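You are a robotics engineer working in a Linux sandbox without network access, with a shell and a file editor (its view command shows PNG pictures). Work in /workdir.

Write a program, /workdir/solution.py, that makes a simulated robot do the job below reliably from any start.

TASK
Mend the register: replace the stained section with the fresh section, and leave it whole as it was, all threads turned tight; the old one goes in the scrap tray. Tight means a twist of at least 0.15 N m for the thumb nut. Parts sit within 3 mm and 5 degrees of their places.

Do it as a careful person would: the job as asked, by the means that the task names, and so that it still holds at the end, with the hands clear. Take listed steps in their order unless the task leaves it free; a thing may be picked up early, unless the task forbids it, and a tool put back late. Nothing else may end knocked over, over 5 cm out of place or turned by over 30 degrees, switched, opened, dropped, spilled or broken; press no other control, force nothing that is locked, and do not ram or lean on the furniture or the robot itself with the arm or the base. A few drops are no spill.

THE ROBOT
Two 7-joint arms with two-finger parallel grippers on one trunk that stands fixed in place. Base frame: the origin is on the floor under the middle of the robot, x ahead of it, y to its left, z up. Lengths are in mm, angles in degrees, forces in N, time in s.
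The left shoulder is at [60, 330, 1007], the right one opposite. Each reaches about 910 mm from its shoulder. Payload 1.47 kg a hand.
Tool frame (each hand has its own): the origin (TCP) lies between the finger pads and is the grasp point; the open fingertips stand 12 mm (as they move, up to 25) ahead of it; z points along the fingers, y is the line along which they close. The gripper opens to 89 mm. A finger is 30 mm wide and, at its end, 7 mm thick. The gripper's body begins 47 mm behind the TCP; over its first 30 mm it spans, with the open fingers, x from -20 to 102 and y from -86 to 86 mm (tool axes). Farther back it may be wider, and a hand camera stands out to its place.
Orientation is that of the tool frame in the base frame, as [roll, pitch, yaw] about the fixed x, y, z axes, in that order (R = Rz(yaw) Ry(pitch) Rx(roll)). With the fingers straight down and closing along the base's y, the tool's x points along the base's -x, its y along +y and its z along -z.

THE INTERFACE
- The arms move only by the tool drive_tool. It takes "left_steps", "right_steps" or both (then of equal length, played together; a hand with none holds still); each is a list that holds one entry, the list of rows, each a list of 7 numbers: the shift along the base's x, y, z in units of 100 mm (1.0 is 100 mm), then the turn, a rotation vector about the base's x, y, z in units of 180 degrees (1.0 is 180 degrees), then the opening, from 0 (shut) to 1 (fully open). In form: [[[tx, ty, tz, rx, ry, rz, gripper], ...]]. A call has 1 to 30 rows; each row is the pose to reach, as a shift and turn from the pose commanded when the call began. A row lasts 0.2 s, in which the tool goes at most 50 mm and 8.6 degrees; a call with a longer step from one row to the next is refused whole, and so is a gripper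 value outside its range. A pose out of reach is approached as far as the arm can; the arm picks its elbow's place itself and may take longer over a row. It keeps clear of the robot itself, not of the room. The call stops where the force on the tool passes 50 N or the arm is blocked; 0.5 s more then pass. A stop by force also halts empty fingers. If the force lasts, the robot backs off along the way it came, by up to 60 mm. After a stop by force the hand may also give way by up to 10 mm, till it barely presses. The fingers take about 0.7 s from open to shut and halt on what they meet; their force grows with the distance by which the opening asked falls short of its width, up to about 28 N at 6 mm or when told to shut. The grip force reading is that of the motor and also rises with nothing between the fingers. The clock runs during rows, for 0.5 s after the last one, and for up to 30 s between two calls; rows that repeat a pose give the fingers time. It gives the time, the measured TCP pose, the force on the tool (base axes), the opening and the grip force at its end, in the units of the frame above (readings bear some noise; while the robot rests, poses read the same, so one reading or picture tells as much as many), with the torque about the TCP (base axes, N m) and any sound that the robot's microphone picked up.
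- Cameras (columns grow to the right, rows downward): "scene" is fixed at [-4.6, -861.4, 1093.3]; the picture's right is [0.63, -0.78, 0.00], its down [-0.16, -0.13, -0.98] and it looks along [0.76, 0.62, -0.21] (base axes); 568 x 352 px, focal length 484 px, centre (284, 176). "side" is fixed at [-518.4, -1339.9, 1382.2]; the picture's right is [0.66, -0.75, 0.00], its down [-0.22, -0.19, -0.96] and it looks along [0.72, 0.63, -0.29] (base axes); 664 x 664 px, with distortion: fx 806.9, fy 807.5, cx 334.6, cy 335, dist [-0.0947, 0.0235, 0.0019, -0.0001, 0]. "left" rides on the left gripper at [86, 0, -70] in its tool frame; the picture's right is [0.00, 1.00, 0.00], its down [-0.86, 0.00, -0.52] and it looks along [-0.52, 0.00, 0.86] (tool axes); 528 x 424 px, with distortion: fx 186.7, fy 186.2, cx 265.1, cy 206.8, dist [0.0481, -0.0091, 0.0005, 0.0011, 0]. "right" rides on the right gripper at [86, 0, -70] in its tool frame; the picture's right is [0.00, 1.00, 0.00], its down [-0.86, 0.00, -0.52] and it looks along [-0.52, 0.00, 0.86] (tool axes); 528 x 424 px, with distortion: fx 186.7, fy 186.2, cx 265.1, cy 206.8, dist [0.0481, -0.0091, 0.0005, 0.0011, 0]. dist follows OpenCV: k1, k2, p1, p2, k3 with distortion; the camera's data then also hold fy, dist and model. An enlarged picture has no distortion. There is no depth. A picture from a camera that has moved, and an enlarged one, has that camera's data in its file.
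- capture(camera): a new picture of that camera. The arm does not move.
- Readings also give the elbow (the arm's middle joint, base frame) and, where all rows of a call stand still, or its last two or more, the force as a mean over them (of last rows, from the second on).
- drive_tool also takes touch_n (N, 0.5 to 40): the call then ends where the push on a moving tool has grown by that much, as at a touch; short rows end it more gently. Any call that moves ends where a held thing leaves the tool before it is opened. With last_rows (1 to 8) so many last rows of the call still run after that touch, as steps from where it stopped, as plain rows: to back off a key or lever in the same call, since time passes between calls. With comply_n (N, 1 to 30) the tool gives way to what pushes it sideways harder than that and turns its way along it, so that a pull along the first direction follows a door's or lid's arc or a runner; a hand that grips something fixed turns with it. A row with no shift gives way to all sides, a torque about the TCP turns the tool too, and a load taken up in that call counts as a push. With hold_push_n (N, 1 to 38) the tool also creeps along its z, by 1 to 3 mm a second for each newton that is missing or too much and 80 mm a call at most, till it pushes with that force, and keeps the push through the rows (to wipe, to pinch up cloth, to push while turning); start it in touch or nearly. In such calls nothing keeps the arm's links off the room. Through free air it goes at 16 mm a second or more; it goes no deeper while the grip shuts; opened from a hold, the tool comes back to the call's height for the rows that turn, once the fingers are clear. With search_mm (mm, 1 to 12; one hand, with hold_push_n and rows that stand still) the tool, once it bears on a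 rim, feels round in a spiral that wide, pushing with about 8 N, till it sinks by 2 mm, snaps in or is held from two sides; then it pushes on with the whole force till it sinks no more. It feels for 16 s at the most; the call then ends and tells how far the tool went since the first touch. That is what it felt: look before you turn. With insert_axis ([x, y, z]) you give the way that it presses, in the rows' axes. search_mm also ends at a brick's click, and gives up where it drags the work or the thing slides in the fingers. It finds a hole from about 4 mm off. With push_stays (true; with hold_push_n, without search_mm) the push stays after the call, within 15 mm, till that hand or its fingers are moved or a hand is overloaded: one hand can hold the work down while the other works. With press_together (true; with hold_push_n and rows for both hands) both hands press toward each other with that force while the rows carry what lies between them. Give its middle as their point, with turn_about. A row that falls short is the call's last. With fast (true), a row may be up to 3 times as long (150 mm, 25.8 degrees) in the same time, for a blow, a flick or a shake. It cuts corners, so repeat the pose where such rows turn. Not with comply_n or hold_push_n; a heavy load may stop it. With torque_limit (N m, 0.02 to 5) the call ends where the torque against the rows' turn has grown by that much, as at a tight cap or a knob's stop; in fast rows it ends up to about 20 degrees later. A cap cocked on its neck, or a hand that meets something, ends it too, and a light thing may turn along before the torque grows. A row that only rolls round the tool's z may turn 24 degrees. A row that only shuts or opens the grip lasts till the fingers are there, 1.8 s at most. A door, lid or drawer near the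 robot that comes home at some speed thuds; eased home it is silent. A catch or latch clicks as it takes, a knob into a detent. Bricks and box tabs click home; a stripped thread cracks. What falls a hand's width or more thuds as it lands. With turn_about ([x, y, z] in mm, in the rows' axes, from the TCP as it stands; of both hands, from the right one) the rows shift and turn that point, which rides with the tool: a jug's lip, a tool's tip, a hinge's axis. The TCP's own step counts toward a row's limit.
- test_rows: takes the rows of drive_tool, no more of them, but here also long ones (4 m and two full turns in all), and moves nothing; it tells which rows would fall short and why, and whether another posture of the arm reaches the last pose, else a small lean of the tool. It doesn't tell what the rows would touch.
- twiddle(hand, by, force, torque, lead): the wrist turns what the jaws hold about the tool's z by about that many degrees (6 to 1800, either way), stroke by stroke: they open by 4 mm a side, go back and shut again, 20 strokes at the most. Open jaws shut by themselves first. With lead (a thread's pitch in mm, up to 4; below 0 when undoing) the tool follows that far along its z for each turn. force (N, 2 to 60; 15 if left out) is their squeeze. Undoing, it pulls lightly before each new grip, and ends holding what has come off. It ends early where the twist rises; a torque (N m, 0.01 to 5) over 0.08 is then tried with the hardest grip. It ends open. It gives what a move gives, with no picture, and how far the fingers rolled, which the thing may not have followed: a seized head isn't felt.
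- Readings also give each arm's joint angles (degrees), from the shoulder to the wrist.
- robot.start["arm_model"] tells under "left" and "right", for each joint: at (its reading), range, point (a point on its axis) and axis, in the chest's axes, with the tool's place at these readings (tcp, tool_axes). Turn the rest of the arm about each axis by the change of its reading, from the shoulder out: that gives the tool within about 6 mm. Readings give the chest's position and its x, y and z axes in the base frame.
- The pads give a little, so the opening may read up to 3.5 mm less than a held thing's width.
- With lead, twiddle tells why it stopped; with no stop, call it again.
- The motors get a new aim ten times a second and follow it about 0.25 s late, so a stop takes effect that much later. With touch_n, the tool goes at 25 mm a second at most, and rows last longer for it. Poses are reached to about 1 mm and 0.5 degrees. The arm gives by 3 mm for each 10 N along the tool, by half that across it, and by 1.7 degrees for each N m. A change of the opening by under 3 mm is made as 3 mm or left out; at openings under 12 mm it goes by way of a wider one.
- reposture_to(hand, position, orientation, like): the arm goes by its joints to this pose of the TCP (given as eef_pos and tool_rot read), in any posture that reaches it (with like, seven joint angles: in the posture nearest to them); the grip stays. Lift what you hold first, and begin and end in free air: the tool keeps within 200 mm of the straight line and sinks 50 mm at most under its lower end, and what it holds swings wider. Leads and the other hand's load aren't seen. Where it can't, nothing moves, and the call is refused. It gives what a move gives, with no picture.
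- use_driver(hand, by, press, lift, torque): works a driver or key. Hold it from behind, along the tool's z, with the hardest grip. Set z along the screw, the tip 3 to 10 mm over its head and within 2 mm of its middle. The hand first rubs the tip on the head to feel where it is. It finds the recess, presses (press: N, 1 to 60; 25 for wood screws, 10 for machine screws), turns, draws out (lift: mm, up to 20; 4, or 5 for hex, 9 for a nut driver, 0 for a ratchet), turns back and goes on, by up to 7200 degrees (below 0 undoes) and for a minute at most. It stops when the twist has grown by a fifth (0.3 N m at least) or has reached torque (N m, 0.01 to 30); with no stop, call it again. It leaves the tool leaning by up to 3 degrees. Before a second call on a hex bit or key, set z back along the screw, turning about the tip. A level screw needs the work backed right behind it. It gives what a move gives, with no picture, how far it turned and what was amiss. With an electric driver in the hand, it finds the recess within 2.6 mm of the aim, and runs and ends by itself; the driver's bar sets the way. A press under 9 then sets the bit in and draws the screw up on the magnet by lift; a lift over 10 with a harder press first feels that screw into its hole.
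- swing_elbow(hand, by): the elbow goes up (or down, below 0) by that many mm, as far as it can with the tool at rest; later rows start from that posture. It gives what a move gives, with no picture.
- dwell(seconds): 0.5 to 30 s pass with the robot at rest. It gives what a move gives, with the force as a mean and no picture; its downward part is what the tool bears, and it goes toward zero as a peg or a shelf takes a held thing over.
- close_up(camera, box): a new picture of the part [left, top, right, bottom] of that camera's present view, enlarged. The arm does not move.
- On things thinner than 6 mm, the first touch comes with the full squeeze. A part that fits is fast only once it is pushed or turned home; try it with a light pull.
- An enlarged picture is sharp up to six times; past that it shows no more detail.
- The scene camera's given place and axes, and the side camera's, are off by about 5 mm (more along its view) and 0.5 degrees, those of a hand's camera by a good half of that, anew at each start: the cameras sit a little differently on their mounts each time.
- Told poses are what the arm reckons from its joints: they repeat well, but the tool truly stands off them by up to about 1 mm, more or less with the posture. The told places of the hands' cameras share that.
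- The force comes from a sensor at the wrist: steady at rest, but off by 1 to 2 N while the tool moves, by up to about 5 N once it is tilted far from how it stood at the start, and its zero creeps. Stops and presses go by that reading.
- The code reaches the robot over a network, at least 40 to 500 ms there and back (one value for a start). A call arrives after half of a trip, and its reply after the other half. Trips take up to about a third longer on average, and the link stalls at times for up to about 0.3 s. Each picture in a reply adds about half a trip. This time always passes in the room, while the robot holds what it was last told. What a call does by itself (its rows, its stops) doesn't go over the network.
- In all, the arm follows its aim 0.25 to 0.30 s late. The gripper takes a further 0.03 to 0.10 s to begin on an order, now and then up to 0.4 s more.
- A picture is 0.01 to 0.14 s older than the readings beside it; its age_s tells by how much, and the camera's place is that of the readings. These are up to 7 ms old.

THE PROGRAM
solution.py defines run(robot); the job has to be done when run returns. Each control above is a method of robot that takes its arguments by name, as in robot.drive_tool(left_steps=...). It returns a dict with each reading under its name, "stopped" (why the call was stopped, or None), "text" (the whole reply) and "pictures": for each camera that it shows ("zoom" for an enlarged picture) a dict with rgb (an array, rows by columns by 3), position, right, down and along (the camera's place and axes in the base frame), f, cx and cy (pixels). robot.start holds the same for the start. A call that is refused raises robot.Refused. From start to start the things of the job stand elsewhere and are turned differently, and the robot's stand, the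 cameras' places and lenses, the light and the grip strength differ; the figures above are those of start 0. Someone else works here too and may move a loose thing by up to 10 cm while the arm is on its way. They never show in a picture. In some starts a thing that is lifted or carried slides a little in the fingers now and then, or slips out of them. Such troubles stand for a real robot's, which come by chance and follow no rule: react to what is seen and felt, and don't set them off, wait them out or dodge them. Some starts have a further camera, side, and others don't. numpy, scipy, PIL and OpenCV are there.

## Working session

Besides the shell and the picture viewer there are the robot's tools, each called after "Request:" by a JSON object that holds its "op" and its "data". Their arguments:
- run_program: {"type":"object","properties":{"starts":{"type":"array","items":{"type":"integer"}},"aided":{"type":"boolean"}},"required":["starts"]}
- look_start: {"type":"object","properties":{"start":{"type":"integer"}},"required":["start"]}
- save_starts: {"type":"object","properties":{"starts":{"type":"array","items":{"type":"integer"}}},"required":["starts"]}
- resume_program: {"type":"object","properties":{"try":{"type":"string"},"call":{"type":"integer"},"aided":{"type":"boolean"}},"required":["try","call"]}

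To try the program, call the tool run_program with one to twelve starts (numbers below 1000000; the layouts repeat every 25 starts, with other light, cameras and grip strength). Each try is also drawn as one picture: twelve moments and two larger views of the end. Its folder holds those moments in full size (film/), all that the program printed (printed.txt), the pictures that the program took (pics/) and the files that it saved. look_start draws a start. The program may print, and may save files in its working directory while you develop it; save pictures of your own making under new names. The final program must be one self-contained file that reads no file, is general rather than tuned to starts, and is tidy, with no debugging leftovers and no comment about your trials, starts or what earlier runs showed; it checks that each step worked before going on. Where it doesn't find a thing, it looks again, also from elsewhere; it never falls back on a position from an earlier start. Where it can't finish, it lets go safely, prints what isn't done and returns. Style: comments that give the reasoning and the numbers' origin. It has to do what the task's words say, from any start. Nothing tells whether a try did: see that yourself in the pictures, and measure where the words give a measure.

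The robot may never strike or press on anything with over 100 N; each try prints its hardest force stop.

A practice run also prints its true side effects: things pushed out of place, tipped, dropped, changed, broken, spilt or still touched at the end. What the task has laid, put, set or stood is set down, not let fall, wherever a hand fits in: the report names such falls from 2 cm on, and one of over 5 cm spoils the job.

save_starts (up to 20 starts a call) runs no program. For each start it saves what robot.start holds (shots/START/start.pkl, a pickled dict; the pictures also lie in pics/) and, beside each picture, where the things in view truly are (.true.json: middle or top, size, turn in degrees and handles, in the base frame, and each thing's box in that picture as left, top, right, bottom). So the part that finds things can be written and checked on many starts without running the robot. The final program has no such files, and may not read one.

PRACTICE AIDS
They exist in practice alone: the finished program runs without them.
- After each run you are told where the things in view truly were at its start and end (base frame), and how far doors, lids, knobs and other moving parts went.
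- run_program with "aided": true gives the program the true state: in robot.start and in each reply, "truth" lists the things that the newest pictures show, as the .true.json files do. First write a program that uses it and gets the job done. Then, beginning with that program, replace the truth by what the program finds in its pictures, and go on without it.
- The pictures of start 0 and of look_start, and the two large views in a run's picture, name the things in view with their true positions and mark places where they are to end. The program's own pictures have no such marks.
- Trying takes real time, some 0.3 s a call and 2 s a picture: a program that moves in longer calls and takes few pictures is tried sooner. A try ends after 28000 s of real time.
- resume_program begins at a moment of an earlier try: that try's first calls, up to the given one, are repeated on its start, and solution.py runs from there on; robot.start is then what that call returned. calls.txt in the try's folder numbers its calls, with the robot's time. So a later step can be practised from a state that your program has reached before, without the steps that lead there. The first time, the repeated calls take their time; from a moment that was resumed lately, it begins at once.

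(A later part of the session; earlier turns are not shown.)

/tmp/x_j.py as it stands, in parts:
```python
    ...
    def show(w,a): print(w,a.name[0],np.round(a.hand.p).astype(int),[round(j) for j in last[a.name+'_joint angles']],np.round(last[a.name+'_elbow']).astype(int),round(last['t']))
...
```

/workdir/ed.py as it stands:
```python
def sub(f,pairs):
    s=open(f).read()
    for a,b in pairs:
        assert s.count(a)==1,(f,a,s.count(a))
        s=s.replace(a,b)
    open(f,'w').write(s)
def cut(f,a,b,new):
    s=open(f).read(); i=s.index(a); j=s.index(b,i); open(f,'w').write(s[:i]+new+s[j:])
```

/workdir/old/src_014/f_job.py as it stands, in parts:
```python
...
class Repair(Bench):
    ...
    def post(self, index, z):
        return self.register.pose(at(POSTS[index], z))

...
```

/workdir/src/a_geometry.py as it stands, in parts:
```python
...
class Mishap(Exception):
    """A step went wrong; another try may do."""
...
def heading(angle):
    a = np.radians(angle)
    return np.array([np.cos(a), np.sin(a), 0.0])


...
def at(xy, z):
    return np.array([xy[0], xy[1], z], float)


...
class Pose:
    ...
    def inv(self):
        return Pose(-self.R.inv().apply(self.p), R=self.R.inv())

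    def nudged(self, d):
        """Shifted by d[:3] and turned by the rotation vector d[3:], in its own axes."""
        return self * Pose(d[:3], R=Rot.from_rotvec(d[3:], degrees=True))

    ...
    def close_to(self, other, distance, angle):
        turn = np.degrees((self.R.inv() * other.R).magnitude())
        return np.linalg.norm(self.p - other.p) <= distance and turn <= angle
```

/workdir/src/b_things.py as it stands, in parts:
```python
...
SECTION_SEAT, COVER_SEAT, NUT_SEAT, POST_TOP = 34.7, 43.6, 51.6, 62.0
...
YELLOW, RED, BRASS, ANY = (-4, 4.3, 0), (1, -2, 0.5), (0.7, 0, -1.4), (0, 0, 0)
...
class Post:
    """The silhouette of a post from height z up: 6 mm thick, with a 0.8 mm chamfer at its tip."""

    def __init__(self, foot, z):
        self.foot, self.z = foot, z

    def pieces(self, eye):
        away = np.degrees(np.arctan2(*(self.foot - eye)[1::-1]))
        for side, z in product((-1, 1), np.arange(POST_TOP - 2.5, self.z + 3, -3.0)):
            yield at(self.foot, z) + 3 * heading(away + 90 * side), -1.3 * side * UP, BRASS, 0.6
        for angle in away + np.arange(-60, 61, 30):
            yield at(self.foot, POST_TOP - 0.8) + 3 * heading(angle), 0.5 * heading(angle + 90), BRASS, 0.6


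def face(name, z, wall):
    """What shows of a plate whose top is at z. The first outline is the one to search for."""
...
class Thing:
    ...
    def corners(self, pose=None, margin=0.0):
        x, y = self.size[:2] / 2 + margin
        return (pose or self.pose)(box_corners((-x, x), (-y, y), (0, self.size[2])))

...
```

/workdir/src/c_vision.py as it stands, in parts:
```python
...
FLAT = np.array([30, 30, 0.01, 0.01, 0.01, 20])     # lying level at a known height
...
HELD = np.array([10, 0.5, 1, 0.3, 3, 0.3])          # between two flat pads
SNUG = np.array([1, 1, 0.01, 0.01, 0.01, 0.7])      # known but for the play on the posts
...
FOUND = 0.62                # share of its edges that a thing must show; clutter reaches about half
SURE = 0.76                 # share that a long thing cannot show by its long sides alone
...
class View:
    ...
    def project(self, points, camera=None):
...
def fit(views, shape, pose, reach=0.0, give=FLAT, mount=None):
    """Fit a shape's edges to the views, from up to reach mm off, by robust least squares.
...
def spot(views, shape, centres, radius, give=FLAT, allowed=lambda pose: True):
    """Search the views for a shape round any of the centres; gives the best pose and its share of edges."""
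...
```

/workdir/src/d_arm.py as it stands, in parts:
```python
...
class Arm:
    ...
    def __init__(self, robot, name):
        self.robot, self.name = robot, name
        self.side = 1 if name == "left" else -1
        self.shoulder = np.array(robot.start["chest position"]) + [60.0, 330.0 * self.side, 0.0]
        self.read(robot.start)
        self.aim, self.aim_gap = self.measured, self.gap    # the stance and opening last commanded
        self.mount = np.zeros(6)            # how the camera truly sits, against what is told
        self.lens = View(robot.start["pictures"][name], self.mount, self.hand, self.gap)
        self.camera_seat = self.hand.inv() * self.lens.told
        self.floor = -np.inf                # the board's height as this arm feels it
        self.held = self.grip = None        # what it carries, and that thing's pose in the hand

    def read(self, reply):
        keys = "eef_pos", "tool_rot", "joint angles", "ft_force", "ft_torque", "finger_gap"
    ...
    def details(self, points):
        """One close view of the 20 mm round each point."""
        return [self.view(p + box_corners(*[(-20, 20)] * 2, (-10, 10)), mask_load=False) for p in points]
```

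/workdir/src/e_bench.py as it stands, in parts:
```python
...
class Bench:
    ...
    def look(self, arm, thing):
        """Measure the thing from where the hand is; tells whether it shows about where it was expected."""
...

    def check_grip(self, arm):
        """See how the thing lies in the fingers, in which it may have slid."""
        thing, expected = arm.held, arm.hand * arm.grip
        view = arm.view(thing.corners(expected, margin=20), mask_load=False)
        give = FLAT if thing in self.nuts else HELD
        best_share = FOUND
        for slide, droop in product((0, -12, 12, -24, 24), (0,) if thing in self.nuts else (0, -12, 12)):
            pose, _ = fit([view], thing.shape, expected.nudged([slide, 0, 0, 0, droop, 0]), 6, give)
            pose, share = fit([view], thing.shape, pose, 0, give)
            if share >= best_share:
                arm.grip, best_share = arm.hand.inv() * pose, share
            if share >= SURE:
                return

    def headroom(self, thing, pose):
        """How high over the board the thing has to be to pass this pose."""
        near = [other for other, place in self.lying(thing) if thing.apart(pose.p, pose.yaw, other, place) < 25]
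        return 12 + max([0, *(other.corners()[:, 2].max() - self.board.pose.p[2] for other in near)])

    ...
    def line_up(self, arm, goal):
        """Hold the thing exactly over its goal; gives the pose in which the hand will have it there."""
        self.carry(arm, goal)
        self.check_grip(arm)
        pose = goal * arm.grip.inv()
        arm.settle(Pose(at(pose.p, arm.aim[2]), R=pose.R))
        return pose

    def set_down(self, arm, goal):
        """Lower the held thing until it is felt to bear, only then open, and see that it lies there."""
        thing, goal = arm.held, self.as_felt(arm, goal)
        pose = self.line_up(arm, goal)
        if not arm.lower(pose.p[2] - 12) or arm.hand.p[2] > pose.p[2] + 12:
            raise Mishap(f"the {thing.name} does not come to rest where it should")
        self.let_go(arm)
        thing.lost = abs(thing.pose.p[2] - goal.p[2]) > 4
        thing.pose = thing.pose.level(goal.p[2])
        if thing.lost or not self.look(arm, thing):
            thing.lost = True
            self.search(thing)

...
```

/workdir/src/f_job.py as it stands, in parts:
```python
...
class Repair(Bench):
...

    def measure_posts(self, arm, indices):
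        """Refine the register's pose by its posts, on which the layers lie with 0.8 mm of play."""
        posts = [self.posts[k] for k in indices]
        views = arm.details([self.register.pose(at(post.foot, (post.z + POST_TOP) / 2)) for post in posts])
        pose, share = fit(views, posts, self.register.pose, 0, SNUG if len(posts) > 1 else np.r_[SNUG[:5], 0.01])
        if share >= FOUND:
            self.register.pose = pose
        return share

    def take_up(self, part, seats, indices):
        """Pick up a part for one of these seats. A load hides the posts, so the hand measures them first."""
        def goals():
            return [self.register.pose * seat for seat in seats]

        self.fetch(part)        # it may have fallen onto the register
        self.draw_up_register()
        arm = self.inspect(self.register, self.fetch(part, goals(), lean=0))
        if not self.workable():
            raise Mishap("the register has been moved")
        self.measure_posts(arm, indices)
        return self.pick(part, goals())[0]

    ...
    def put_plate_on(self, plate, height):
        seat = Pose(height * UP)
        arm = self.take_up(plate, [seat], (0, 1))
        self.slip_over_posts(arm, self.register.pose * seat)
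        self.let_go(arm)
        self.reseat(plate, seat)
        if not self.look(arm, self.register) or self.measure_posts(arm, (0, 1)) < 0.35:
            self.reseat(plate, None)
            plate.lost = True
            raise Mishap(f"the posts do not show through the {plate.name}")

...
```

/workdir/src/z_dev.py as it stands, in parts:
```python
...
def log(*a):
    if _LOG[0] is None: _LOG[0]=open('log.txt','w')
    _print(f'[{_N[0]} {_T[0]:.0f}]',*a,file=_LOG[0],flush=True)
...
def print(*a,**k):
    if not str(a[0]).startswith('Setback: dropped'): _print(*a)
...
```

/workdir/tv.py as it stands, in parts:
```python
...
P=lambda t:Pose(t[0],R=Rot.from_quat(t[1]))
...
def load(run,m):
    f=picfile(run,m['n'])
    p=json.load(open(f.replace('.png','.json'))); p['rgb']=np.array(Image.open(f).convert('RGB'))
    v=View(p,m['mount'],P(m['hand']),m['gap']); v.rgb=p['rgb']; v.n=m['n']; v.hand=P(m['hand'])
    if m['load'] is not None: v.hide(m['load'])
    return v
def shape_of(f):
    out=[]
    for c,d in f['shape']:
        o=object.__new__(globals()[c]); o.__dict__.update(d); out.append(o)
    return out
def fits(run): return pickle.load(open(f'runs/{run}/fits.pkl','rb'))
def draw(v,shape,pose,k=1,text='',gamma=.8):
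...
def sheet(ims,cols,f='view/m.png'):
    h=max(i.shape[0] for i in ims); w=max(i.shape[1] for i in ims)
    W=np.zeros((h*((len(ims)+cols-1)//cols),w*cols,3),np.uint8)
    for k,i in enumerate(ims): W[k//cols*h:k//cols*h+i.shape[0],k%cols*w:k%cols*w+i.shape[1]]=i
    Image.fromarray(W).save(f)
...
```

```bash
cd /workdir && sed -i 's/s\/@@@\/\//s\/ J [-0-9 ]*\/ \//' lg; cat > mi <<'E'
#!/bin/bash
# mi run pattern before after
n=$(grep -m1 "MISHAP.*$2" runs/$1/log.txt | sed 's/^\[\([0-9]*\).*/\1/'); echo "== $1 $n"
W=${W:-150} ./lg $1 $((n-$3)) $((n+$4)) all | grep -v "fit glance\|spot.*glance" | sed 's/ T \[[^]]*\]//; s/\(fit [a-z_]*\)<[a-z_<]*/\1/; s/\(spot \)[a-z_<]*/\1/'
E
chmod +x mi; ./mi 020_start29 "do not show" 5 0; ./mi 020_start33 "met some" 3 3; ./mi 020_start36 "not between" 3 4;  ./mi 020_start38 "not between" 3 4; ./mi 020_start45 "not go over" 10 0; W=300 ./mi 020_start46 "not get" 3 0
```

```text
== 020_start29 285
[280 494] l feel_for_hole<sop 1 [573.5 11.7 831.5] [179.5 -3.8 80.1] F [0.4 0.1 1.0] g 56.7 
[281 511] l feel_for_hole<sop 3 {'hold_push_n': 6 'search_mm': 4} [572.8 15.6 829.4] [179.8 -3.5 81.2] F [-3 -0.8 6.8] g 56.7 ['t
[282 512] l feel_for_hole<sop 1 [573.1 15.6 829.5] [179.7 -3.6 81.3] F [-1.5 -1 3.6] g 56.7 
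[283 514] l fingers<let_go 1 [573.2 15.6 829.6] [179.7 -3.5 81.2] F [0.3 -0.3 0.2] g 65.5 
[284 515] l rise<let_go 2 [573.6 17.5 866.4] [179.4 -3.9 81.3] F [0.5 -0.1 0.3] g 65.5 
[285 515] TRUTH register back board (588 16 788) -104 0
[285 515] TRUTH fresh section (589 17 797) -104 0
[285 515] TRUTH register front board (584 91 805) -97 0
[285 515] fit look [285] (574 11.9 757.4 y-101.3) -> (575 24.1 757.4 y-97.1) q=0.30 
[285 515] fit look [285] (575 24.1 757.4 y82.9) -> (575 24.4 757.4 y82.8) q=0.28 
[285 515] MISHAP the posts do not show through the cover
== 020_start33 68
[65 112] fit look [65] (757.6 86.3 748.9 y112.9) -> (762.5 84.6 748.9 y113.1) q=1.00 
[65 112] fit look [65] (762.5 84.6 748.9 y-66.9) -> (761.6 84.3 748.9 y-67) q=0.79 
[66 114] l settle<descend<reach_for 4 [760.7 90 794.9] [179.9 -14.9 -66.9] F [0.6 0.1 1.1] g 66.9 
[67 115] l settle<descend<reach_for 1 [760.3 89.6 792.6] [179.7 -14.9 -66.9] F [0.4 0.3 0.4] g 66.9 
[68 118] l lower<descend<reach_for 5 {'touch_n': 3.0} [760.7 89.8 780.2] [179.8 -14.9 -66.9] F [0.1 0.3 1.5] g 66.9 STOP5 force on
[68 118] MISHAP the fingers met something on their way to the fresh section
[69 119] l rise<clear_hands 4 [760 90.2 859.0] [-180 -15.1 -67.0] F [0.8 0.6 -0.1] g 66.9 
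[70 120] l travel<ar 2 [748.6 116.4 865.0] [179.9 -10.1 -66.9] F [0.5 0.3 0.4] g 88.8 
[71 120] TRUTH fresh section (788 169 753) 114 0
== 020_start36 323
[320 556] fit look [320] (618.6 -159.1 740.9 y-32.1) -> (618.4 -159.6 740.9 y-25.5) q=1.00 
[320 556] fit look [320] (618.4 -159.6 740.9 y154.5) -> (618.4 -159.6 740.9 y153.5) q=1.00 
[321 558] r settle<descend<reach_for 4 [618.2 -158.8 788.5] [179.9 0 64.4] F [0.5 0.1 -0.4] g 36 
[322 560] r lower<descend<reach_for 5 {'touch_n': 3.0} [618.3 -159.1 770.5] [180 0.1 64.3] F [0.1 0.2 -0.1] g 35.6 
[323 561] r fingers<pick<take_up 1 [618.4 -159.1 770.5] [179.9 0.1 64.3] F [0.2 0 -0.1] g 0 
[323 561] MISHAP the thumb nut is not between the fingers
[324 562] r fingers<clear_hands 1 [618.4 -159.1 770.5] [179.9 0.1 64.3] F [0.3 0.1 0.1] g 10 
[325 564] r rise<clear_hands 5 [618.4 -159.5 850.8] [179.9 0 64.3] F [0.3 0 -0.5] g 10 
[326 566] r travel<look_around<search 6 [634 -178.8 931.1] [-179.9 0 130.2] F [0.2 0.1 0.0] g 88.4 
[327 566] TRUTH thumb nut (711 -188 746) 175 0
== 020_start38 236
[233 412] fit look [233] (707.9 -133.8 757.4 y78.1) -> (707.5 -134 757.4 y78.1) q=1.00 
[233 412] fit look [233] (707.5 -134 757.4 y-101.9) -> (707.4 -134 757.3 y-101.9) q=0.58 
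[234 414] r settle<descend<reach_for 4 [707.4 -133.8 797.0] [179.9 0 78.1] F [-0.3 0.2 0.2] g 68 
[235 416] r lower<descend<reach_for 4 {'touch_n': 3.0} [707.5 -133.5 781.2] [179.9 0 78.1] F [0 0 0.1] g 68 
[236 417] r fingers<pick<take_up 1 [707.2 -133.4 781.7] [180 0 78.2] F [-0.2 -0.2 0.4] g 0 
[236 417] MISHAP the cover is not between the fingers
[237 418] r fingers<clear_hands 1 [707.6 -133.6 782.4] [179.9 0 78.2] F [0.4 -0.1 1.5] g 9.7 
[238 420] r rise<clear_hands 5 [707.4 -133.2 867.4] [180 0 78.2] F [0 0 0.1] g 10.1 
[239 422] r travel<look_around<search 5 [720.4 -154.4 947.2] [180 -0.1 129.8] F [-0.4 -0.1 -0.1] g 88.7 
[240 422] TRUTH register front board (788 -104 761) 82 0
== 020_start45 295
[285 489] TRUTH thumb nut (608 156 770) -175 0
[285 489] fit check_grip [285] (608.3 155.7 763.7 y-68) -> (608.4 155.9 763.7 y-68.5) q=1.00 
[285 489] fit check_grip [285] (608.4 155.9 763.7 y-68.5) -> (608.4 155.9 763.7 y-69.4) q=1.00 
[286 491] l carry<line_up<sop 1 [609.7 131.9 792.8] [-179.7 0 116.4] F [-0.2 -0.1 -0.9] g 22.8 
[287 492] l carry<line_up<sop 4 [610 132.2 854.6] [-179.7 0 116.4] F [0 0.8 -1.0] g 22.8 
[288 494] l carry<line_up<sop 3 [614.3 61.5 853.4] [-179.8 -0.3 130.9] F [0.1 0.6 -1.4] g 22.8 
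[289 494] TRUTH thumb nut (614 61 830) -156 0
[289 494] TRUTH thumb nut (575 -213 757) 177 0
[289 494] fit check_grip [289] (614.3 61.6 824.4 y-50.5 t0.2) -> (614 61.5 824.4 y-53.6 t0.2) q=1.00 
[289 494] fit check_grip [289] (614 61.5 824.4 y-53.6 t0.2) -> (614 61.5 824.4 y-54.2 t0.2) q=1.00 
[290 494] l settle<line_up<sop 1 [614.8 60.6 854.1] [-179.8 -0.3 134.8] F [-0.1 0.5 -1.0] g 22.8 
[291 496] l lower<sop<start_nut 6 {'touch_n': 3.0} [614.2 61.2 841.7] [-179.8 -0.3 134.7] F [0.2 0.6 -0.3] g 22.1 STOP5 force on t
[292 514] l feel_for_hole<sop<start_nut 3 {'hold_push_n': 6 'search_mm': 4} [614.8 61.8 841.1] [179.9 0 133.7] F [0.3 3.2 4.4] g 
[293 514] l feel_for_hole<sop<start_nut 1 [614.5 61.5 841.1] [179.8 0.2 134.7] F [0.5 1.7 2.6] g 22.1 
[294 527] l feel_for_hole<sop<start_nut 3 {'hold_push_n': 6 'search_mm': 4} [613.2 68.1 831.0] [-179.7 -0.7 134.6] F [-0.9 0.8 0.9] T [-0.03 0.02 0.02
[295 528] l feel_for_hole<sop<start_nut 1 [613.2 68.1 831.1] [-179.7 -0.7 134.6] F [-0.4 0.7 0.2] g 22.1 
[295 528] MISHAP the thumb nut does not go over the posts
== 020_start46 50
[47 80] TRUTH register back board (582 108 788) -90 0
[47 80] TRUTH register front board (582 108 805) -90 0
[47 80] TRUTH thumb nut (597 163 814) -90 0
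[47 80] TRUTH thumb nut (598 53 814) -90 0
[47 80] TRUTH stained section (582 108 796) -90 0
[47 80] fit check_grip [47] (581.3 107.6 772.1 y-90.1 t0.6) -> (582 106.7 758.6 y-89.9 t1.7) q=0.68 
[47 80] fit check_grip [47] (582 106.7 758.6 y-89.9 t1.7) -> (582.1 107.7 757.3 y-89.9 t0.9) q=0.79 
[48 81] l settle<line_up<set_down 1 [581.5 107.5 824.6] [-179.7 -0.1 89.9] F [0.9 0.7 3.9] g 55.9 
[49 82] l settle<line_up<set_down 1 [581.4 107.5 824.6] [-179.7 -0.1 89.8] F [1.2 0.3 3.3] g 55.9 
[50 83] l settle<line_up<set_down 1 [581.3 107.5 824.6] [-179.7 -0.1 89.7] F [1.2 0.4 3.4] g 55.9 
[50 83] MISHAP the left hand does not get to its place
```

```bash
cd /workdir && ./mi 020_start29 "do not show" 22 -6 | grep -v "TRUTH \(fresh\|thumb\|stain\)"; ./mi 020_start45 "not go over" -1 6 | head -12; W=400 ./lg 020_start45 292 294 all | sed 's/.* g //'
```

```text
== 020_start29 285
[264 469] fit measure_posts [263 264] (573.8 11.6 757.5 y-101.2) -> (574 11.9 757.5 y-101.3) q=0.90 
[265 473] l travel<ar 8 [585 185.7 871.6] [-179.9 -0.2 0.9] F [0.4 -0.5 0.3] g 88.8 
[267 473] fit look [267] (584.6 185.9 757.4 y-178.9) -> (584.6 185.9 757.5 y-178.9) q=0.99 
[267 473] fit look [267] (584.6 185.9 757.5 y1.1) -> (584.6 185.8 757.5 y1.2) q=0.57 
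[268 476] l settle<descend<reach_for 4 [584.5 186.2 797.1] [-179.9 -0.2 1.0] F [0.6 -0.5 0.7] g 68 
[269 477] l lower<descend<reach_for 4 {'touch_n': 3.0} [584.8 186.3 781.5] [-179.9 -0.2 1.1] F [0.5 -0.5 0.3] g 68 
[270 479] l fingers<pick<take_up 1 [585.1 186.2 782.6] [-179.8 -0.2 1.1] F [-0.5 -0.2 3.0] g 56.7 
[271 480] l lift<pick<take_up 3 {'touch_n': 10} [584.1 185.6 793.4] [-179.8 -0.2 1.1] F [0.5 -0.5 -0.3] g 56.7 
[272 480] TRUTH register front board (659 189 772) -177 0
[272 480] fit check_grip [272] (583.6 185.7 768.3 y-178.9) -> (577.5 185.3 770.6 y-179 t4.4) q=0.17 
[272 480] fit check_grip [272] (577.5 185.3 770.6 y-179 t4.4) -> (577.7 185.3 770.7 y-179.1 t4.5) q=0.18 
[272 480] fit check_grip [272] (583.6 185.7 768.3 y-178.9 t12) -> (587.8 186.1 773.4 y-179.4 t15.1) q=0.24 
[272 480] fit check_grip [272] (587.8 186.1 773.4 y-179.4 t15.1) -> (587.8 186.2 773.4 y-179.6 t15.4) q=0.22 
[272 480] fit check_grip [272] (583.6 185.7 768.3 y-178.9 t12) -> (592.5 187.1 760.5 y-178.8 t10.7) q=0.20 
[272 480] fit check_grip [272] (592.5 187.1 760.5 y-178.8 t10.7) -> (591.8 188.3 760.1 y-179.3 t9.7) q=0.24 
[272 480] fit check_grip [272] (595.6 185.9 768.3 y-178.9) -> (586.5 185.4 774.4 y-178.9 t2) q=0.15 
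[272 480] fit check_grip [272] (586.5 185.4 774.4 y-178.9 t2) -> (586.5 185.5 774.3 y-178.9 t2) q=0.15 
[272 480] fit check_grip [272] (595.6 185.9 768.3 y-178.9 t12) -> (595.7 186.7 769.6 y-179.6 t12.1) q=0.26 
[272 480] fit check_grip [272] (595.7 186.7 769.6 y-179.6 t12.1) -> (595.9 187.1 769.9 y-179.8 t11.7) q=0.27 
[272 480] fit check_grip [272] (595.6 185.9 768.3 y-178.9 t12) -> (604.1 187.3 765.6 y179.5 t11.8) q=0.18 
[272 480] fit check_grip [272] (604.1 187.3 765.6 y179.5 t11.8) -> (603.6 188.4 764.8 y179 t11.1) q=0.23 
[272 480] fit check_grip [272] (571.6 185.4 768.3 y-178.9) -> (569.1 186.1 765.9 y-178.8 t4.8) q=0.19 
[272 480] fit check_grip [272] (569.1 186.1 765.9 y-178.8 t4.8) -> (567.9 186.7 764.3 y-178.4 t3.6) q=0.22 
[272 480] fit check_grip [272] (571.6 185.4 768.3 y-178.9 t12) -> (576.8 185.5 769.5 y-178.9 t9.4) q=0.19 
[272 480] fit check_grip [272] (576.8 185.5 769.5 y-178.9 t9.4) -> (576.8 185.5 769.5 y-178.8 t9.4) q=0.19 
[272 480] fit check_grip [272] (571.6 185.4 768.3 y-178.9 t12) -> (560.8 185 768.3 y-179 t5.1) q=0.18 
[272 480] fit check_grip [272] (560.8 185 768.3 y-179 t5.1) -> (560.2 184.9 768 y-179 t5.1) q=0.16 
[272 480] fit check_grip [272] (607.6 186.1 768.3 y-178.9) -> (613 186.5 771.1 y-179.4 t6.9) q=0.27 
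[272 480] fit check_grip [272] (613 186.5 771.1 y-179.4 t6.9) -> (612.9 187.3 771.1 y179.9 t6.9) q=0.25 
[272 480] fit check_grip [272] (607.6 186.1 768.3 y-178.9 t12) -> (601.3 186.9 768.2 y-179.6 t11.2) q=0.20 
[272 480] fit check_grip [272] (601.3 186.9 768.2 y-179.6 t11.2) -> (601 187.3 768.1 y-179.9 t10.9) q=0.24 
[272 480] fit check_grip [272] (607.6 186.1 768.3 y-178.9 t12) -> (613 186.8 770.8 y-179.3 t6.2) q=0.28 
[272 480] fit check_grip [272] (613 186.8 770.8 y-179.3 t6.2) -> (612.1 187.9 769 y-179.4 t5) q=0.29 
[272 480] fit check_grip [272] (559.6 185.2 768.3 y-178.9) -> (550.7 185.7 763 y-178.8 t5.7) q=0.28 
[272 480] fit check_grip [272] (550.7 185.7 763 y-178.8 t5.7) -> (550.4 185.7 762.9 y-178.7 t5.6) q=0.28 
[272 480] fit check_grip [272] (559.6 185.2 768.3 y-178.9 t12) -> (565.6 185.5 767.2 y-177.7 t0.8) q=0.23 
[272 480] fit check_grip [272] (565.6 185.5 767.2 y-177.7 t0.8) -> (566.2 185.1 768 y-177 t0.2) q=0.29 
[272 480] fit check_grip [272] (559.6 185.2 768.3 y-178.9 t12) -> (551.1 185.5 759.1 y-178.7 t9.2) q=0.23 
[272 480] fit check_grip [272] (551.1 185.5 759.1 y-178.7 t9.2) -> (550.9 185.5 759 y-178.7 t9.1) q=0.23 
[273 482] l carry<line_up<sop 2 [584.4 186 793.4] [179.8 -0.2 38.0] F [0.5 -0.5 0.0] g 56.7 
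[274 484] l carry<line_up<sop 4 [584 186.5 857.1] [179.8 -0.1 38.4] F [0.8 -0.5 -0.3] g 56.7 
[275 486] l carry<line_up<sop 6 [575 12.6 856.6] [-179.6 -0.3 78.5] F [0.6 -0.2 -0.1] g 56.7 
[276 486] TRUTH register front board (587 85 836) -99 0
[276 486] fit check_grip [276] (574.7 12.2 831.5 y-101.5 t0.2) -> (575.4 18.3 833.5 y-101.4 t4) q=0.23 
[276 486] fit check_grip [276] (575.4 18.3 833.5 y-101.4 t4) -> (574.5 18.4 832.2 y-101.1 t2) q=0.28 
[276 486] fit check_grip [276] (574.7 12.2 831.5 y-101.5 t11.9) -> (576 18.8 827.3 y-101.8 t7.7) q=0.20 
[276 486] fit check_grip [276] (576 18.8 827.3 y-101.8 t7.7) -> (575.8 18.8 827.3 y-102 t7.8) q=0.23 
[276 486] fit check_grip [276] (574.7 12.2 831.5 y-101.5 t12.1) -> (575.3 18.3 833.6 y-101.5 t3.9) q=0.25 
[276 486] fit check_grip [276] (575.3 18.3 833.6 y-101.5 t3.9) -> (574.7 18.3 832.8 y-101.4 t3) q=0.24 
[276 486] fit check_grip [276] (577.1 23.9 831.5 y-101.5 t0.2) -> (576 21.6 835.5 y-101.7 t3.1) q=0.26 
[276 486] fit check_grip [276] (576 21.6 835.5 y-101.7 t3.1) -> (575.5 21.1 834.6 y-101.5 t2.5) q=0.28 
[276 486] fit check_grip [276] (577.1 23.9 831.5 y-101.5 t11.9) -> (577.2 29.3 832.8 y-102 t12.4) q=0.26 
[276 486] fit check_grip [276] (577.2 29.3 832.8 y-102 t12.4) -> (576.4 29.6 833.2 y-102.6 t11.5) q=0.28 
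[276 486] fit check_grip [276] (577.1 23.9 831.5 y-101.5 t12.1) -> (577.9 30.2 833.1 y-101.6 t5.8) q=0.24 
[276 486] fit check_grip [276] (577.9 30.2 833.1 y-101.6 t5.8) -> (576.5 30 831 y-101.6 t4.5) q=0.29 
[276 486] fit check_grip [276] (572.3 0.4 831.4 y-101.5 t0.2) -> (573.6 6.5 827.6 y-101.2 t8.3) q=0.20 
[276 486] fit check_grip [276] (573.6 6.5 827.6 y-101.2 t8.3) -> (573.4 6.4 827.2 y-101 t7.8) q=0.20 
[276 486] fit check_grip [276] (572.3 0.4 831.4 y-101.5 t11.9) -> (574.3 7.9 821.8 y-101.8 t3.7) q=0.18 
[276 486] fit check_grip [276] (574.3 7.9 821.8 y-101.8 t3.7) -> (574.7 9.5 822.4 y-101.8 t4.1) q=0.18 
[276 486] fit check_grip [276] (572.3 0.4 831.4 y-101.5 t12.1) -> (572.3 -1.9 828.8 y-101.8 t18.2) q=0.22 
[276 486] fit check_grip [276] (572.3 -1.9 828.8 y-101.8 t18.2) -> (572.3 -1.9 828.7 y-101.8 t18.2) q=0.22 
[276 486] fit check_grip [276] (579.5 35.7 831.5 y-101.5 t0.2) -> (580.5 40.1 838.4 y-102 t4.4) q=0.27 
[276 486] fit check_grip [276] (580.5 40.1 838.4 y-102 t4.4) -> (580.8 40.1 839.2 y-102.4 t5.1) q=0.30 
[276 486] fit check_grip [276] (579.5 35.7 831.5 y-101.5 t11.9) -> (577.2 29.3 832.9 y-102 t12.3) q=0.28 
[276 486] fit check_grip [276] (577.2 29.3 832.9 y-102 t12.3) -> (576.4 29.6 833.2 y-102.6 t11.5) q=0.28 
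[276 486] fit check_grip [276] (579.5 35.7 831.5 y-101.5 t12.1) -> (580 39.9 837 y-102 t4.5) q=0.28 
[276 486] fit check_grip [276] (580 39.9 837 y-102 t4.5) -> (580.2 39.8 837.5 y-102.1 t4.6) q=0.31 
[276 486] fit check_grip [276] (570 -11.3 831.4 y-101.5 t0.2) -> (568.4 -20.8 823.8 y-101.7 t1) q=0.28 
[276 486] fit check_grip [276] (568.4 -20.8 823.8 y-101.7 t1) -> (568.3 -21.1 823.6 y-101.9 t1.4) q=0.26 
[276 486] fit check_grip [276] (570 -11.3 831.4 y-101.5 t11.9) -> (569.3 -14.4 826.9 y-101.3 t2.2) q=0.18 
[276 486] fit check_grip [276] (569.3 -14.4 826.9 y-101.3 t2.2) -> (569.3 -13.5 827.4 y-101.1 t1.7) q=0.20 
[276 486] fit check_grip [276] (570 -11.3 831.4 y-101.5 t12.1) -> (571.4 -2.9 827.3 y-101.5 t17.4) q=0.22 
[276 486] fit check_grip [276] (571.4 -2.9 827.3 y-101.5 t17.4) -> (571.4 -2.9 827.2 y-101.5 t17.5) q=0.22 
[277 488] l settle<line_up<sop 1 [574.6 12.6 856.4] [-179.6 -0.2 78.9] F [0.5 -0.4 -0.3] g 56.7 
[278 489] l lower<sop 10 {'touch_n': 3.0} [575.1 12.6 844.6] [-179.6 -0.2 78.9] F [0.3 -0.6 0.4] g 56.7 STOP5 force on the tool ch
[279 493] l feel_for_hole<sop 3 {'hold_push_n': 6 'search_mm': 4} [573.5 11.7 831.4] [179.5 -3.8 80.1] F [0.7 -0.4 1.9] g 56.7 sto
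== 020_start45 295
22.1 ['the left tool went since the first touch: [0.6 0.5 -0.7]']
22.1 
22.1 stopped in row 3 (left hand): it sank and bears again or is ['the left tool went since the first touch: [-1.5 6.5 -9.8]']./mi: line 4: n--1: arithmetic syntax error in expression (error token is "1")
```

```bash
cd /workdir && ./lg 020_start45 276 301 | grep "TRUTH \(register back\|thumb\)\|measure_p\|MISHAP" | cut -c1-140; ./lg 020_start45 300 325 all | grep "TRUTH \(register back\)\|measure_p\|sop" | sed 's/ T \[[^]]*\]//' | cut -c1-150;  python3 tv.py 020_start45 289 299 020_start29 272
```

```text
[277 479] fit measure_posts<take_up<start_nut [277] (601.9 1.9 751.1 y-88.2) -> (600 5.6 751.1 y-88.2) q=0.78 
[285 489] TRUTH thumb nut (608 156 770) -175 0
[289 494] TRUTH thumb nut (614 61 830) -156 0
[289 494] TRUTH thumb nut (575 -213 757) 177 0
[295 528] MISHAP the thumb nut does not go over the posts
[300 532] TRUTH register back board (605 0 782) -89 0
[300 532] TRUTH thumb nut (687 124 770) -158 2
[300 532] TRUTH register back board (605 0 782) -89 0
[309 540] fit measure_posts<take_up<start_nut [309] (604.8 0.5 751 y-88.9) -> (602.4 3.6 751 y-88.9) q=1.00 
[318 550] l carry<line_up<sop 1 [669.6 107.2 792.4] [-179.7 0.3 103.7] F [0.3 0.9 -0.5] g 22.1 
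[319 552] l carry<line_up<sop 4 [669.5 106.8 854.3] [-179.7 0.3 103.6] F [0.1 0.4 -0.9] g 22.1 
[320 553] l carry<line_up<sop 4 [617.7 57.6 854.7] [179.8 0.2 131.2] F [0 0.8 -0.7] g 22.1 
[321 553] fit check_grip<line_up<sop<start_nut [321] (617.3 58.3 825.4 y-21.2 t0.3) -> (617.8 58.7 825.4 y-22 t0.3) q=1.00 
[321 553] fit check_grip<line_up<sop<start_nut [321] (617.8 58.7 825.4 y-22 t0.3) -> (617.8 58.7 825.4 y-22.2 t0.3) q=1.00 
[322 554] l settle<line_up<sop 1 [617.7 57.8 854.4] [179.8 0.2 132.2] F [0 0.4 -0.9] g 22.1 
[323 556] l lower<sop<start_nut 6 {'touch_n': 3.0} [617.4 58.2 842.5] [179.8 0.2 132.1] F [-0.3 0.6 -0.1] g 22.1 STOP5 force on the tool changed 
[324 573] l feel_for_hole<sop<start_nut 3 {'hold_push_n': 6 'search_mm': 4} [619.3 53.8 837.8] [-179.5 -0.6 131.9] F [-4.9 0.1 6.7] g 22.1 ['the left 
[325 574] l feel_for_hole<sop<start_nut 1 [619.6 53.8 837.8] [-179.5 -0.6 131.9] F [-3.6 -0.2 4.4] g 22.1 
```

View /workdir/view/m.png

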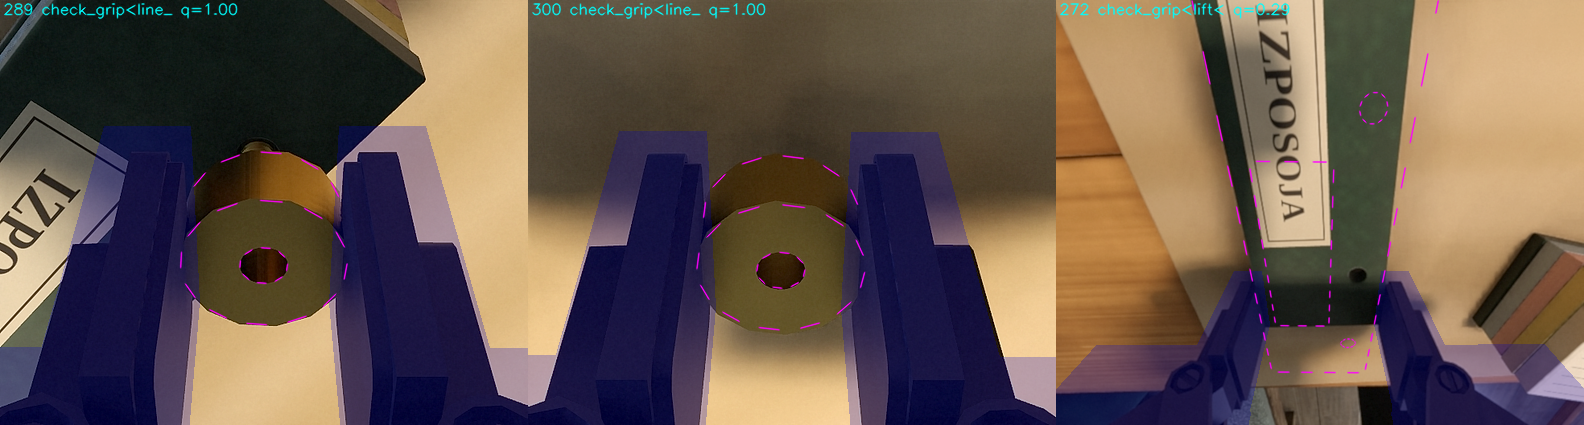

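```bash
cd /workdir && python3 tv.py 020_start45 277 309 020_start29 263; cat > t_mp.py <<'E'
from tv import *
for r in sorted(glob.glob('runs/020*')):
    print(r[-2:],*[f"{np.linalg.norm(f['out'][0]-f['pose'][0]):.1f}/{f['q']:.2f}" for f in fits(r[5:]) if f['who'].startswith('measure_p')])
E
python3 t_mp.py
```

```text
29 0.8/0.86 0.3/0.93 0.4/0.90 0.7/0.93 0.7/0.56 3.9/0.56 0.4/1.00
33 0.7/0.86 0.6/0.97 0.4/1.00 0.7/0.61 0.2/1.00 0.2/1.00 0.4/1.00
36 0.6/0.81 0.2/0.97 0.5/0.90 0.3/0.56 0.4/1.00 0.6/1.00 0.6/1.00
38 0.3/0.74 0.8/0.90 0.7/0.90 0.7/0.90 1.4/0.94 2.4/0.67 1.1/0.44
40 1.0/0.83 0.3/0.93 0.6/1.00 0.3/0.61 1.9/0.56 2.2/0.33
42 1.1/0.86 0.6/1.00 0.4/1.00 0.7/0.67 0.8/0.22 1.0/1.00
44 0.3/0.79 0.7/1.00 0.5/1.00 0.2/0.61 0.9/0.22 0.2/1.00
45 0.4/0.83 0.1/0.93 0.1/1.00 0.8/0.56 4.2/0.78 4.0/1.00 0.7/0.22
46 0.4/0.81 0.5/1.00 0.2/1.00 0.8/0.67 0.8/1.00 0.8/1.00
47 0.1/0.98 0.1/1.00 0.1/1.00 0.2/0.72 0.2/0.56 0.4/1.00
48 0.7/0.86 0.8/0.90 0.4/1.00 0.1/0.61 0.6/1.00 2.4/0.44
49 0.2/0.83 0.5/1.00 0.4/1.00 0.7/0.61 0.7/0.33 0.2/0.78
```

View /workdir/view/m.png

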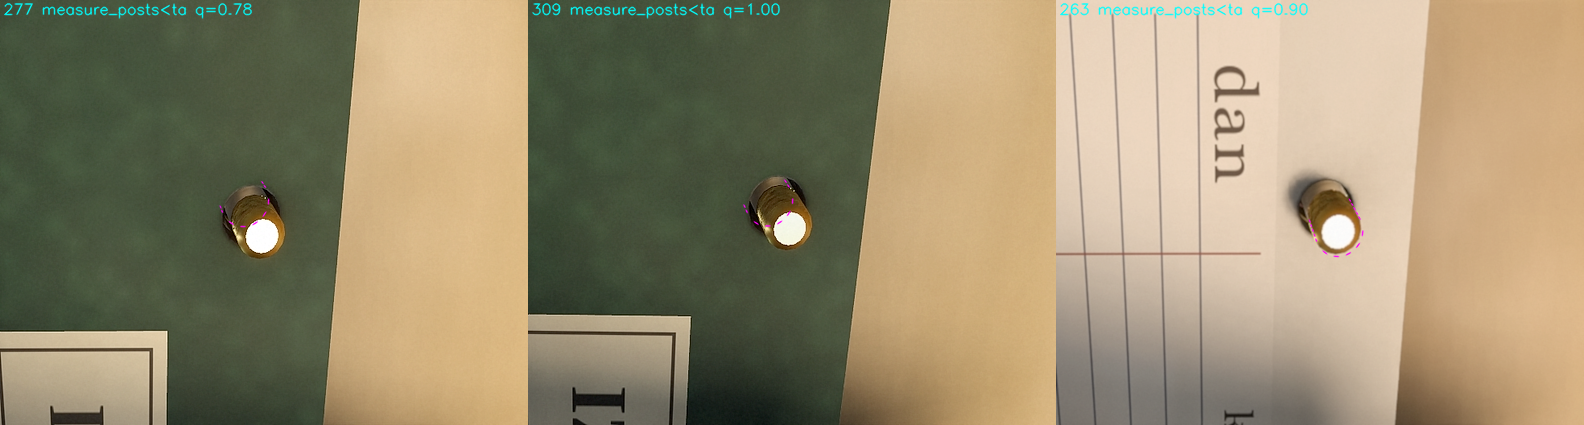

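```bash
cd /workdir && python3 - <<'E'
from ed import sub,cut
sub('src/b_things.py',[("""            yield at(self.foot, POST_TOP - 0.8) + 3 * heading(angle), 0.5 * heading(angle + 90), BRASS, 0.6
""","""            yield at(self.foot, POST_TOP - 0.8) + 3 * heading(angle), 0.5 * heading(angle + 90), BRASS, 0.6
        for angle in range(0, 360, 45):     # the flat end, which may glare
            yield at(self.foot, POST_TOP) + 2.2 * heading(angle), 0.4 * heading(angle + 90), ANY, 0.5
"""),("The silhouette of a post","A post")])
E
cat > t_mp.py <<'E'
from tv import *
ims=[]
for r in sorted(glob.glob('runs/020*')):
    out=[]
    for f in fits(r[5:]):
        if not f['who'].startswith('measure_p'): continue
        views=[load(r[5:],m) for m in f['views']]; p0=P(f['pose']); sh=shape_of(f)
        p,q=fit(views,sh,p0,0,f['give']); out.append(f"{np.linalg.norm(p.p-p0.p):.1f}/{q:.2f}")
        if len(views)==1:
            v=views[0]; c=(2*v.project(p0(at(sh[0].foot,59)))).astype(int); im=draw(v,sh,p,2)[c[1]-95:c[1]+95,c[0]-95:c[0]+95].copy(); cv2.putText(im,r[-2:]+' '+out[-1],(3,14),0,.5,(0,255,255)); ims.append(im)
    print(r[-2:],*out)
sheet(ims,8)
E
python3 t_mp.py
```

```text
29 0.8/0.89 0.3/0.92 0.4/0.91 0.7/0.93 0.6/0.78 0.2/0.55 0.5/1.00
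33 0.6/0.89 0.6/1.00 0.4/0.98 0.3/0.78 0.3/1.00 0.4/1.00 0.3/1.00
36 0.4/0.86 0.4/0.98 0.6/0.93 0.4/0.74 0.3/1.00 0.5/1.00 0.5/1.00
38 0.1/0.84 0.8/0.93 0.7/0.93 0.7/0.93 1.4/0.97 0.4/0.49 1.2/0.87
40 1.0/0.87 0.3/0.98 0.7/1.00 0.1/0.81 0.0/0.55 0.3/0.55
42 0.9/0.87 0.6/1.00 0.4/1.00 0.9/0.81 1.2/0.55 0.9/1.00
44 0.1/0.84 0.6/1.00 0.5/1.00 0.3/0.78 0.4/0.55 0.1/1.00
45 0.4/0.87 0.1/0.93 0.1/0.98 0.7/0.78 0.6/0.49 0.6/0.49 1.3/0.49
46 0.3/0.86 0.5/0.98 0.2/0.96 0.6/0.75 1.0/1.00 0.7/1.00
47 0.1/0.97 0.1/1.00 0.3/1.00 0.8/0.74 0.6/0.81 0.5/1.00
48 0.6/0.87 0.6/0.91 0.4/1.00 0.8/0.81 0.5/1.00 0.8/0.55
49 0.0/0.86 0.7/1.00 0.4/0.96 1.0/0.74 1.3/0.43 0.3/0.87
```

View /workdir/view/m.png

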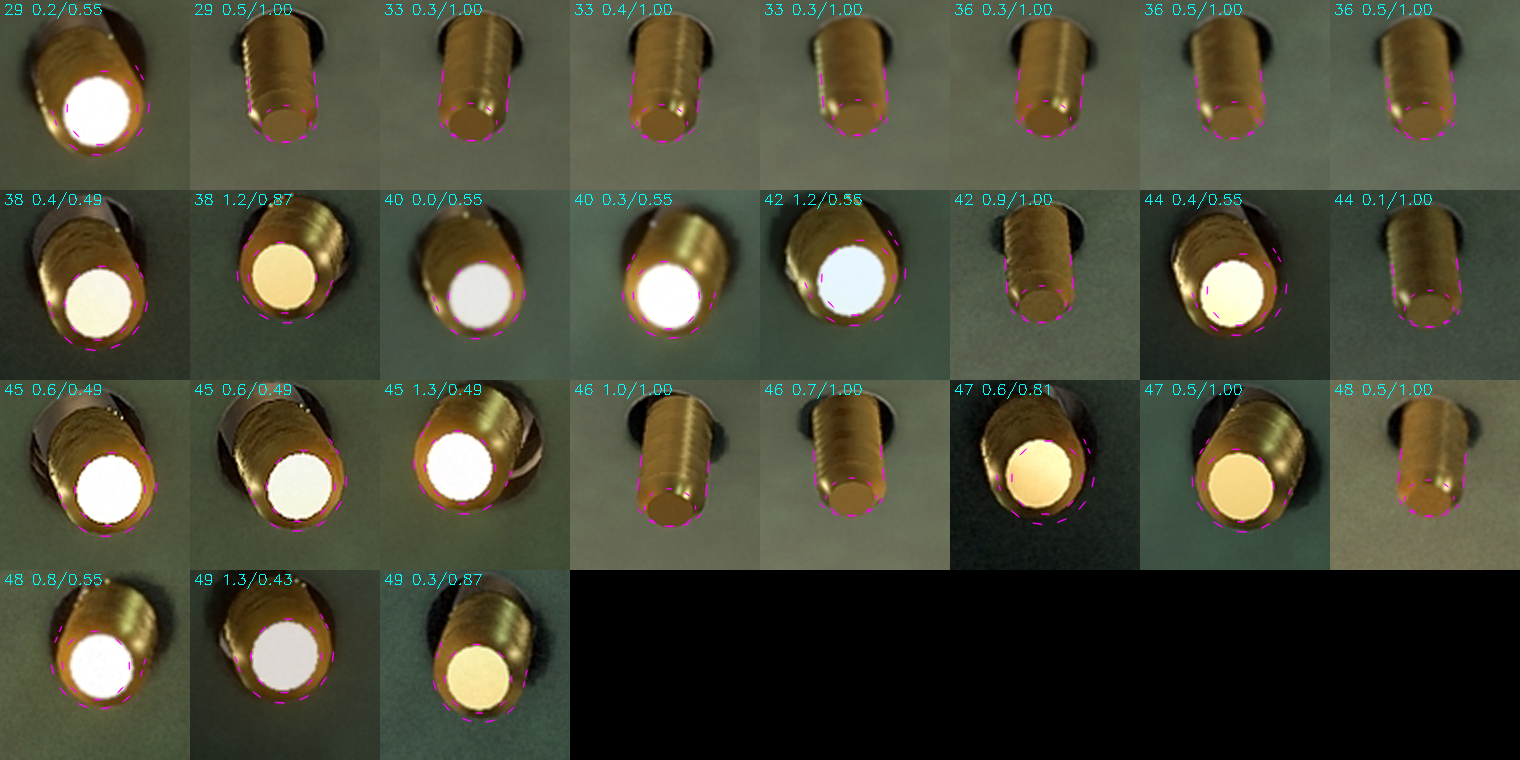

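```bash
cd /workdir && python3 - <<'E'
from ed import sub,cut
cut('src/e_bench.py',"    def check_grip(self, arm):","    def headroom(",'''    def check_grip(self, arm):
        """See how the thing lies in the fingers: it may have slid, or have been moved just before they shut."""
        thing, expected = arm.held, arm.hand * arm.grip
        view = arm.view(thing.corners(expected, margin=thing.size[0] / 4 + 14), mask_load=False)
        give, farthest, droops = (FLAT, 12, [0]) if thing in self.nuts else (HELD, 96, [0, -12, 12])
        best_share, arm.grip_seen = FOUND, False
        for slide, droop in product(sorted(range(-farthest, farthest + 1, 12), key=abs), droops):
            pose, _ = fit([view], thing.shape, expected.nudged([slide, 0, 0, 0, droop, 0]), 6, give)
            pose, share = fit([view], thing.shape, pose, 0, give)
            if share >= best_share:
                arm.grip, best_share, arm.grip_seen = arm.hand.inv() * pose, share, True
            if share >= SURE:
                return

''')
sub('src/d_arm.py',[("""        self.held = self.grip = None        # what it carries, and that thing's pose in the hand
""","""        self.held = self.grip = None        # what it carries, and that thing's pose in the hand
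        self.grip_seen = False              # whether the last picture bore that pose out
""")])
cut('src/f_job.py',"    def measure_posts(self, arm, indices):","    def take_up(",'''    def measure_posts(self, arm, indices):
        """Refine the register's pose by its posts, on which the layers lie with 0.8 mm of play; tells if they show.

        Where their ends glare, only those show, which is half of their edges."""
        posts, last = [self.posts[k] for k in indices], self.register.pose
        views = arm.details([last(at(post.foot, (post.z + POST_TOP) / 2)) for post in posts])
        pose, share = fit(views, posts, last, 0, SNUG if len(posts) > 1 else np.r_[SNUG[:5], 0.01])
        seen = share >= 0.4 and pose.close_to(last, 2, 2)
        self.register.pose = pose if seen else last
        return seen

''')
sub('src/f_job.py',[("if not self.look(arm, self.register) or self.measure_posts(arm, (0, 1)) < 0.35:","if not (self.look(arm, self.register) and self.measure_posts(arm, (0, 1))):"),
("""        pose = self.line_up(arm, goal)
        on_tips""","""        pose = self.line_up(arm, goal)
        if not arm.grip_seen:
            raise Mishap(f"the {arm.held.name} has shifted in the fingers")
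        on_tips""")])
E
cat > t_cg.py <<'E'
from tv import *
run='020_start29'
for n in 272,276:
    f=[f for f in fits(run) if f['views'][0]['n']==n][0]; v=load(run,f['views'][0]); sh=shape_of(f); e=P(f['pose']); R=[]; t=time.time()
    for slide,droop in product(sorted(range(-96,97,12),key=abs),[0,-12,12]):
        p,_=fit([v],sh,e.nudged([slide,0,0,0,droop,0]),6,HELD); p,q=fit([v],sh,p,0,HELD); R.append((round(float(q),2),slide,droop,p))
    print(sorted(R,key=lambda r:-r[0])[:3],time.time()-t)
qs={}
for r in sorted(glob.glob('runs/019*')+glob.glob('runs/020*')):
    for f in fits(r[5:]):
        if f['who'].startswith('check_g'): k=(r[5:],f['views'][0]['n']); qs[k]=max(qs.get(k,(0,))[0:1]+(f['q'],)),f['who'][11:45]
print(len(qs),*[(k,round(float(q),2),w) for k,(q,w) in sorted(qs.items(),key=lambda x:x[1][0])[:14]],sep='\n')
E
python3 t_cg.py
```

```text
[(0.96, -72, 0, (659.1 190.4 768.2 y-176.5 t1.1)), (0.96, -72, -12, (659.1 190.4 768.2 y-176.5 t1.1)), (0.96, -84, 0, (659.1 190.4 768.2 y-176.5 t1.1))] 2.948503255844116
[(0.96, -72, 0, (586.3 86.4 831.5 y-99.3 t0.7)), (0.96, -72, -12, (586.3 86.4 831.5 y-99.3 t0.7)), (0.96, -72, 12, (586.3 86.3 831.7 y-99.7 t0.4))] 2.6972408294677734
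466
(('020_start29', 272), 0.29, 'lift<pick<take_up')
(('020_start29', 276), 0.31, 'line_up<slip_over_posts<put_plate_')
(('020_start40', 129), 0.5, 'lift<unscrew<take_nut_off')
(('019_start7', 188), 0.67, 'line_up<set_down<park')
(('019_start7', 184), 0.68, 'lift<pick<take_nut_off')
(('019_start1', 179), 0.69, 'lift<pick<fetch')
(('019_start10', 270), 0.7, 'lift<pick<fetch')
(('019_start12', 143), 0.73, 'line_up<set_down<park')
(('019_start6', 50), 0.73, 'line_up<set_down<shift_to')
(('019_start10', 275), 0.74, 'line_up<set_down<park')
(('019_start6', 213), 0.75, 'line_up<set_down<park')
(('020_start46', 363), 0.76, 'lift<pick<shift_to')
(('020_start46', 47), 0.79, 'line_up<set_down<shift_to')
(('020_start46', 53), 0.79, 'line_up<set_down<park')
```

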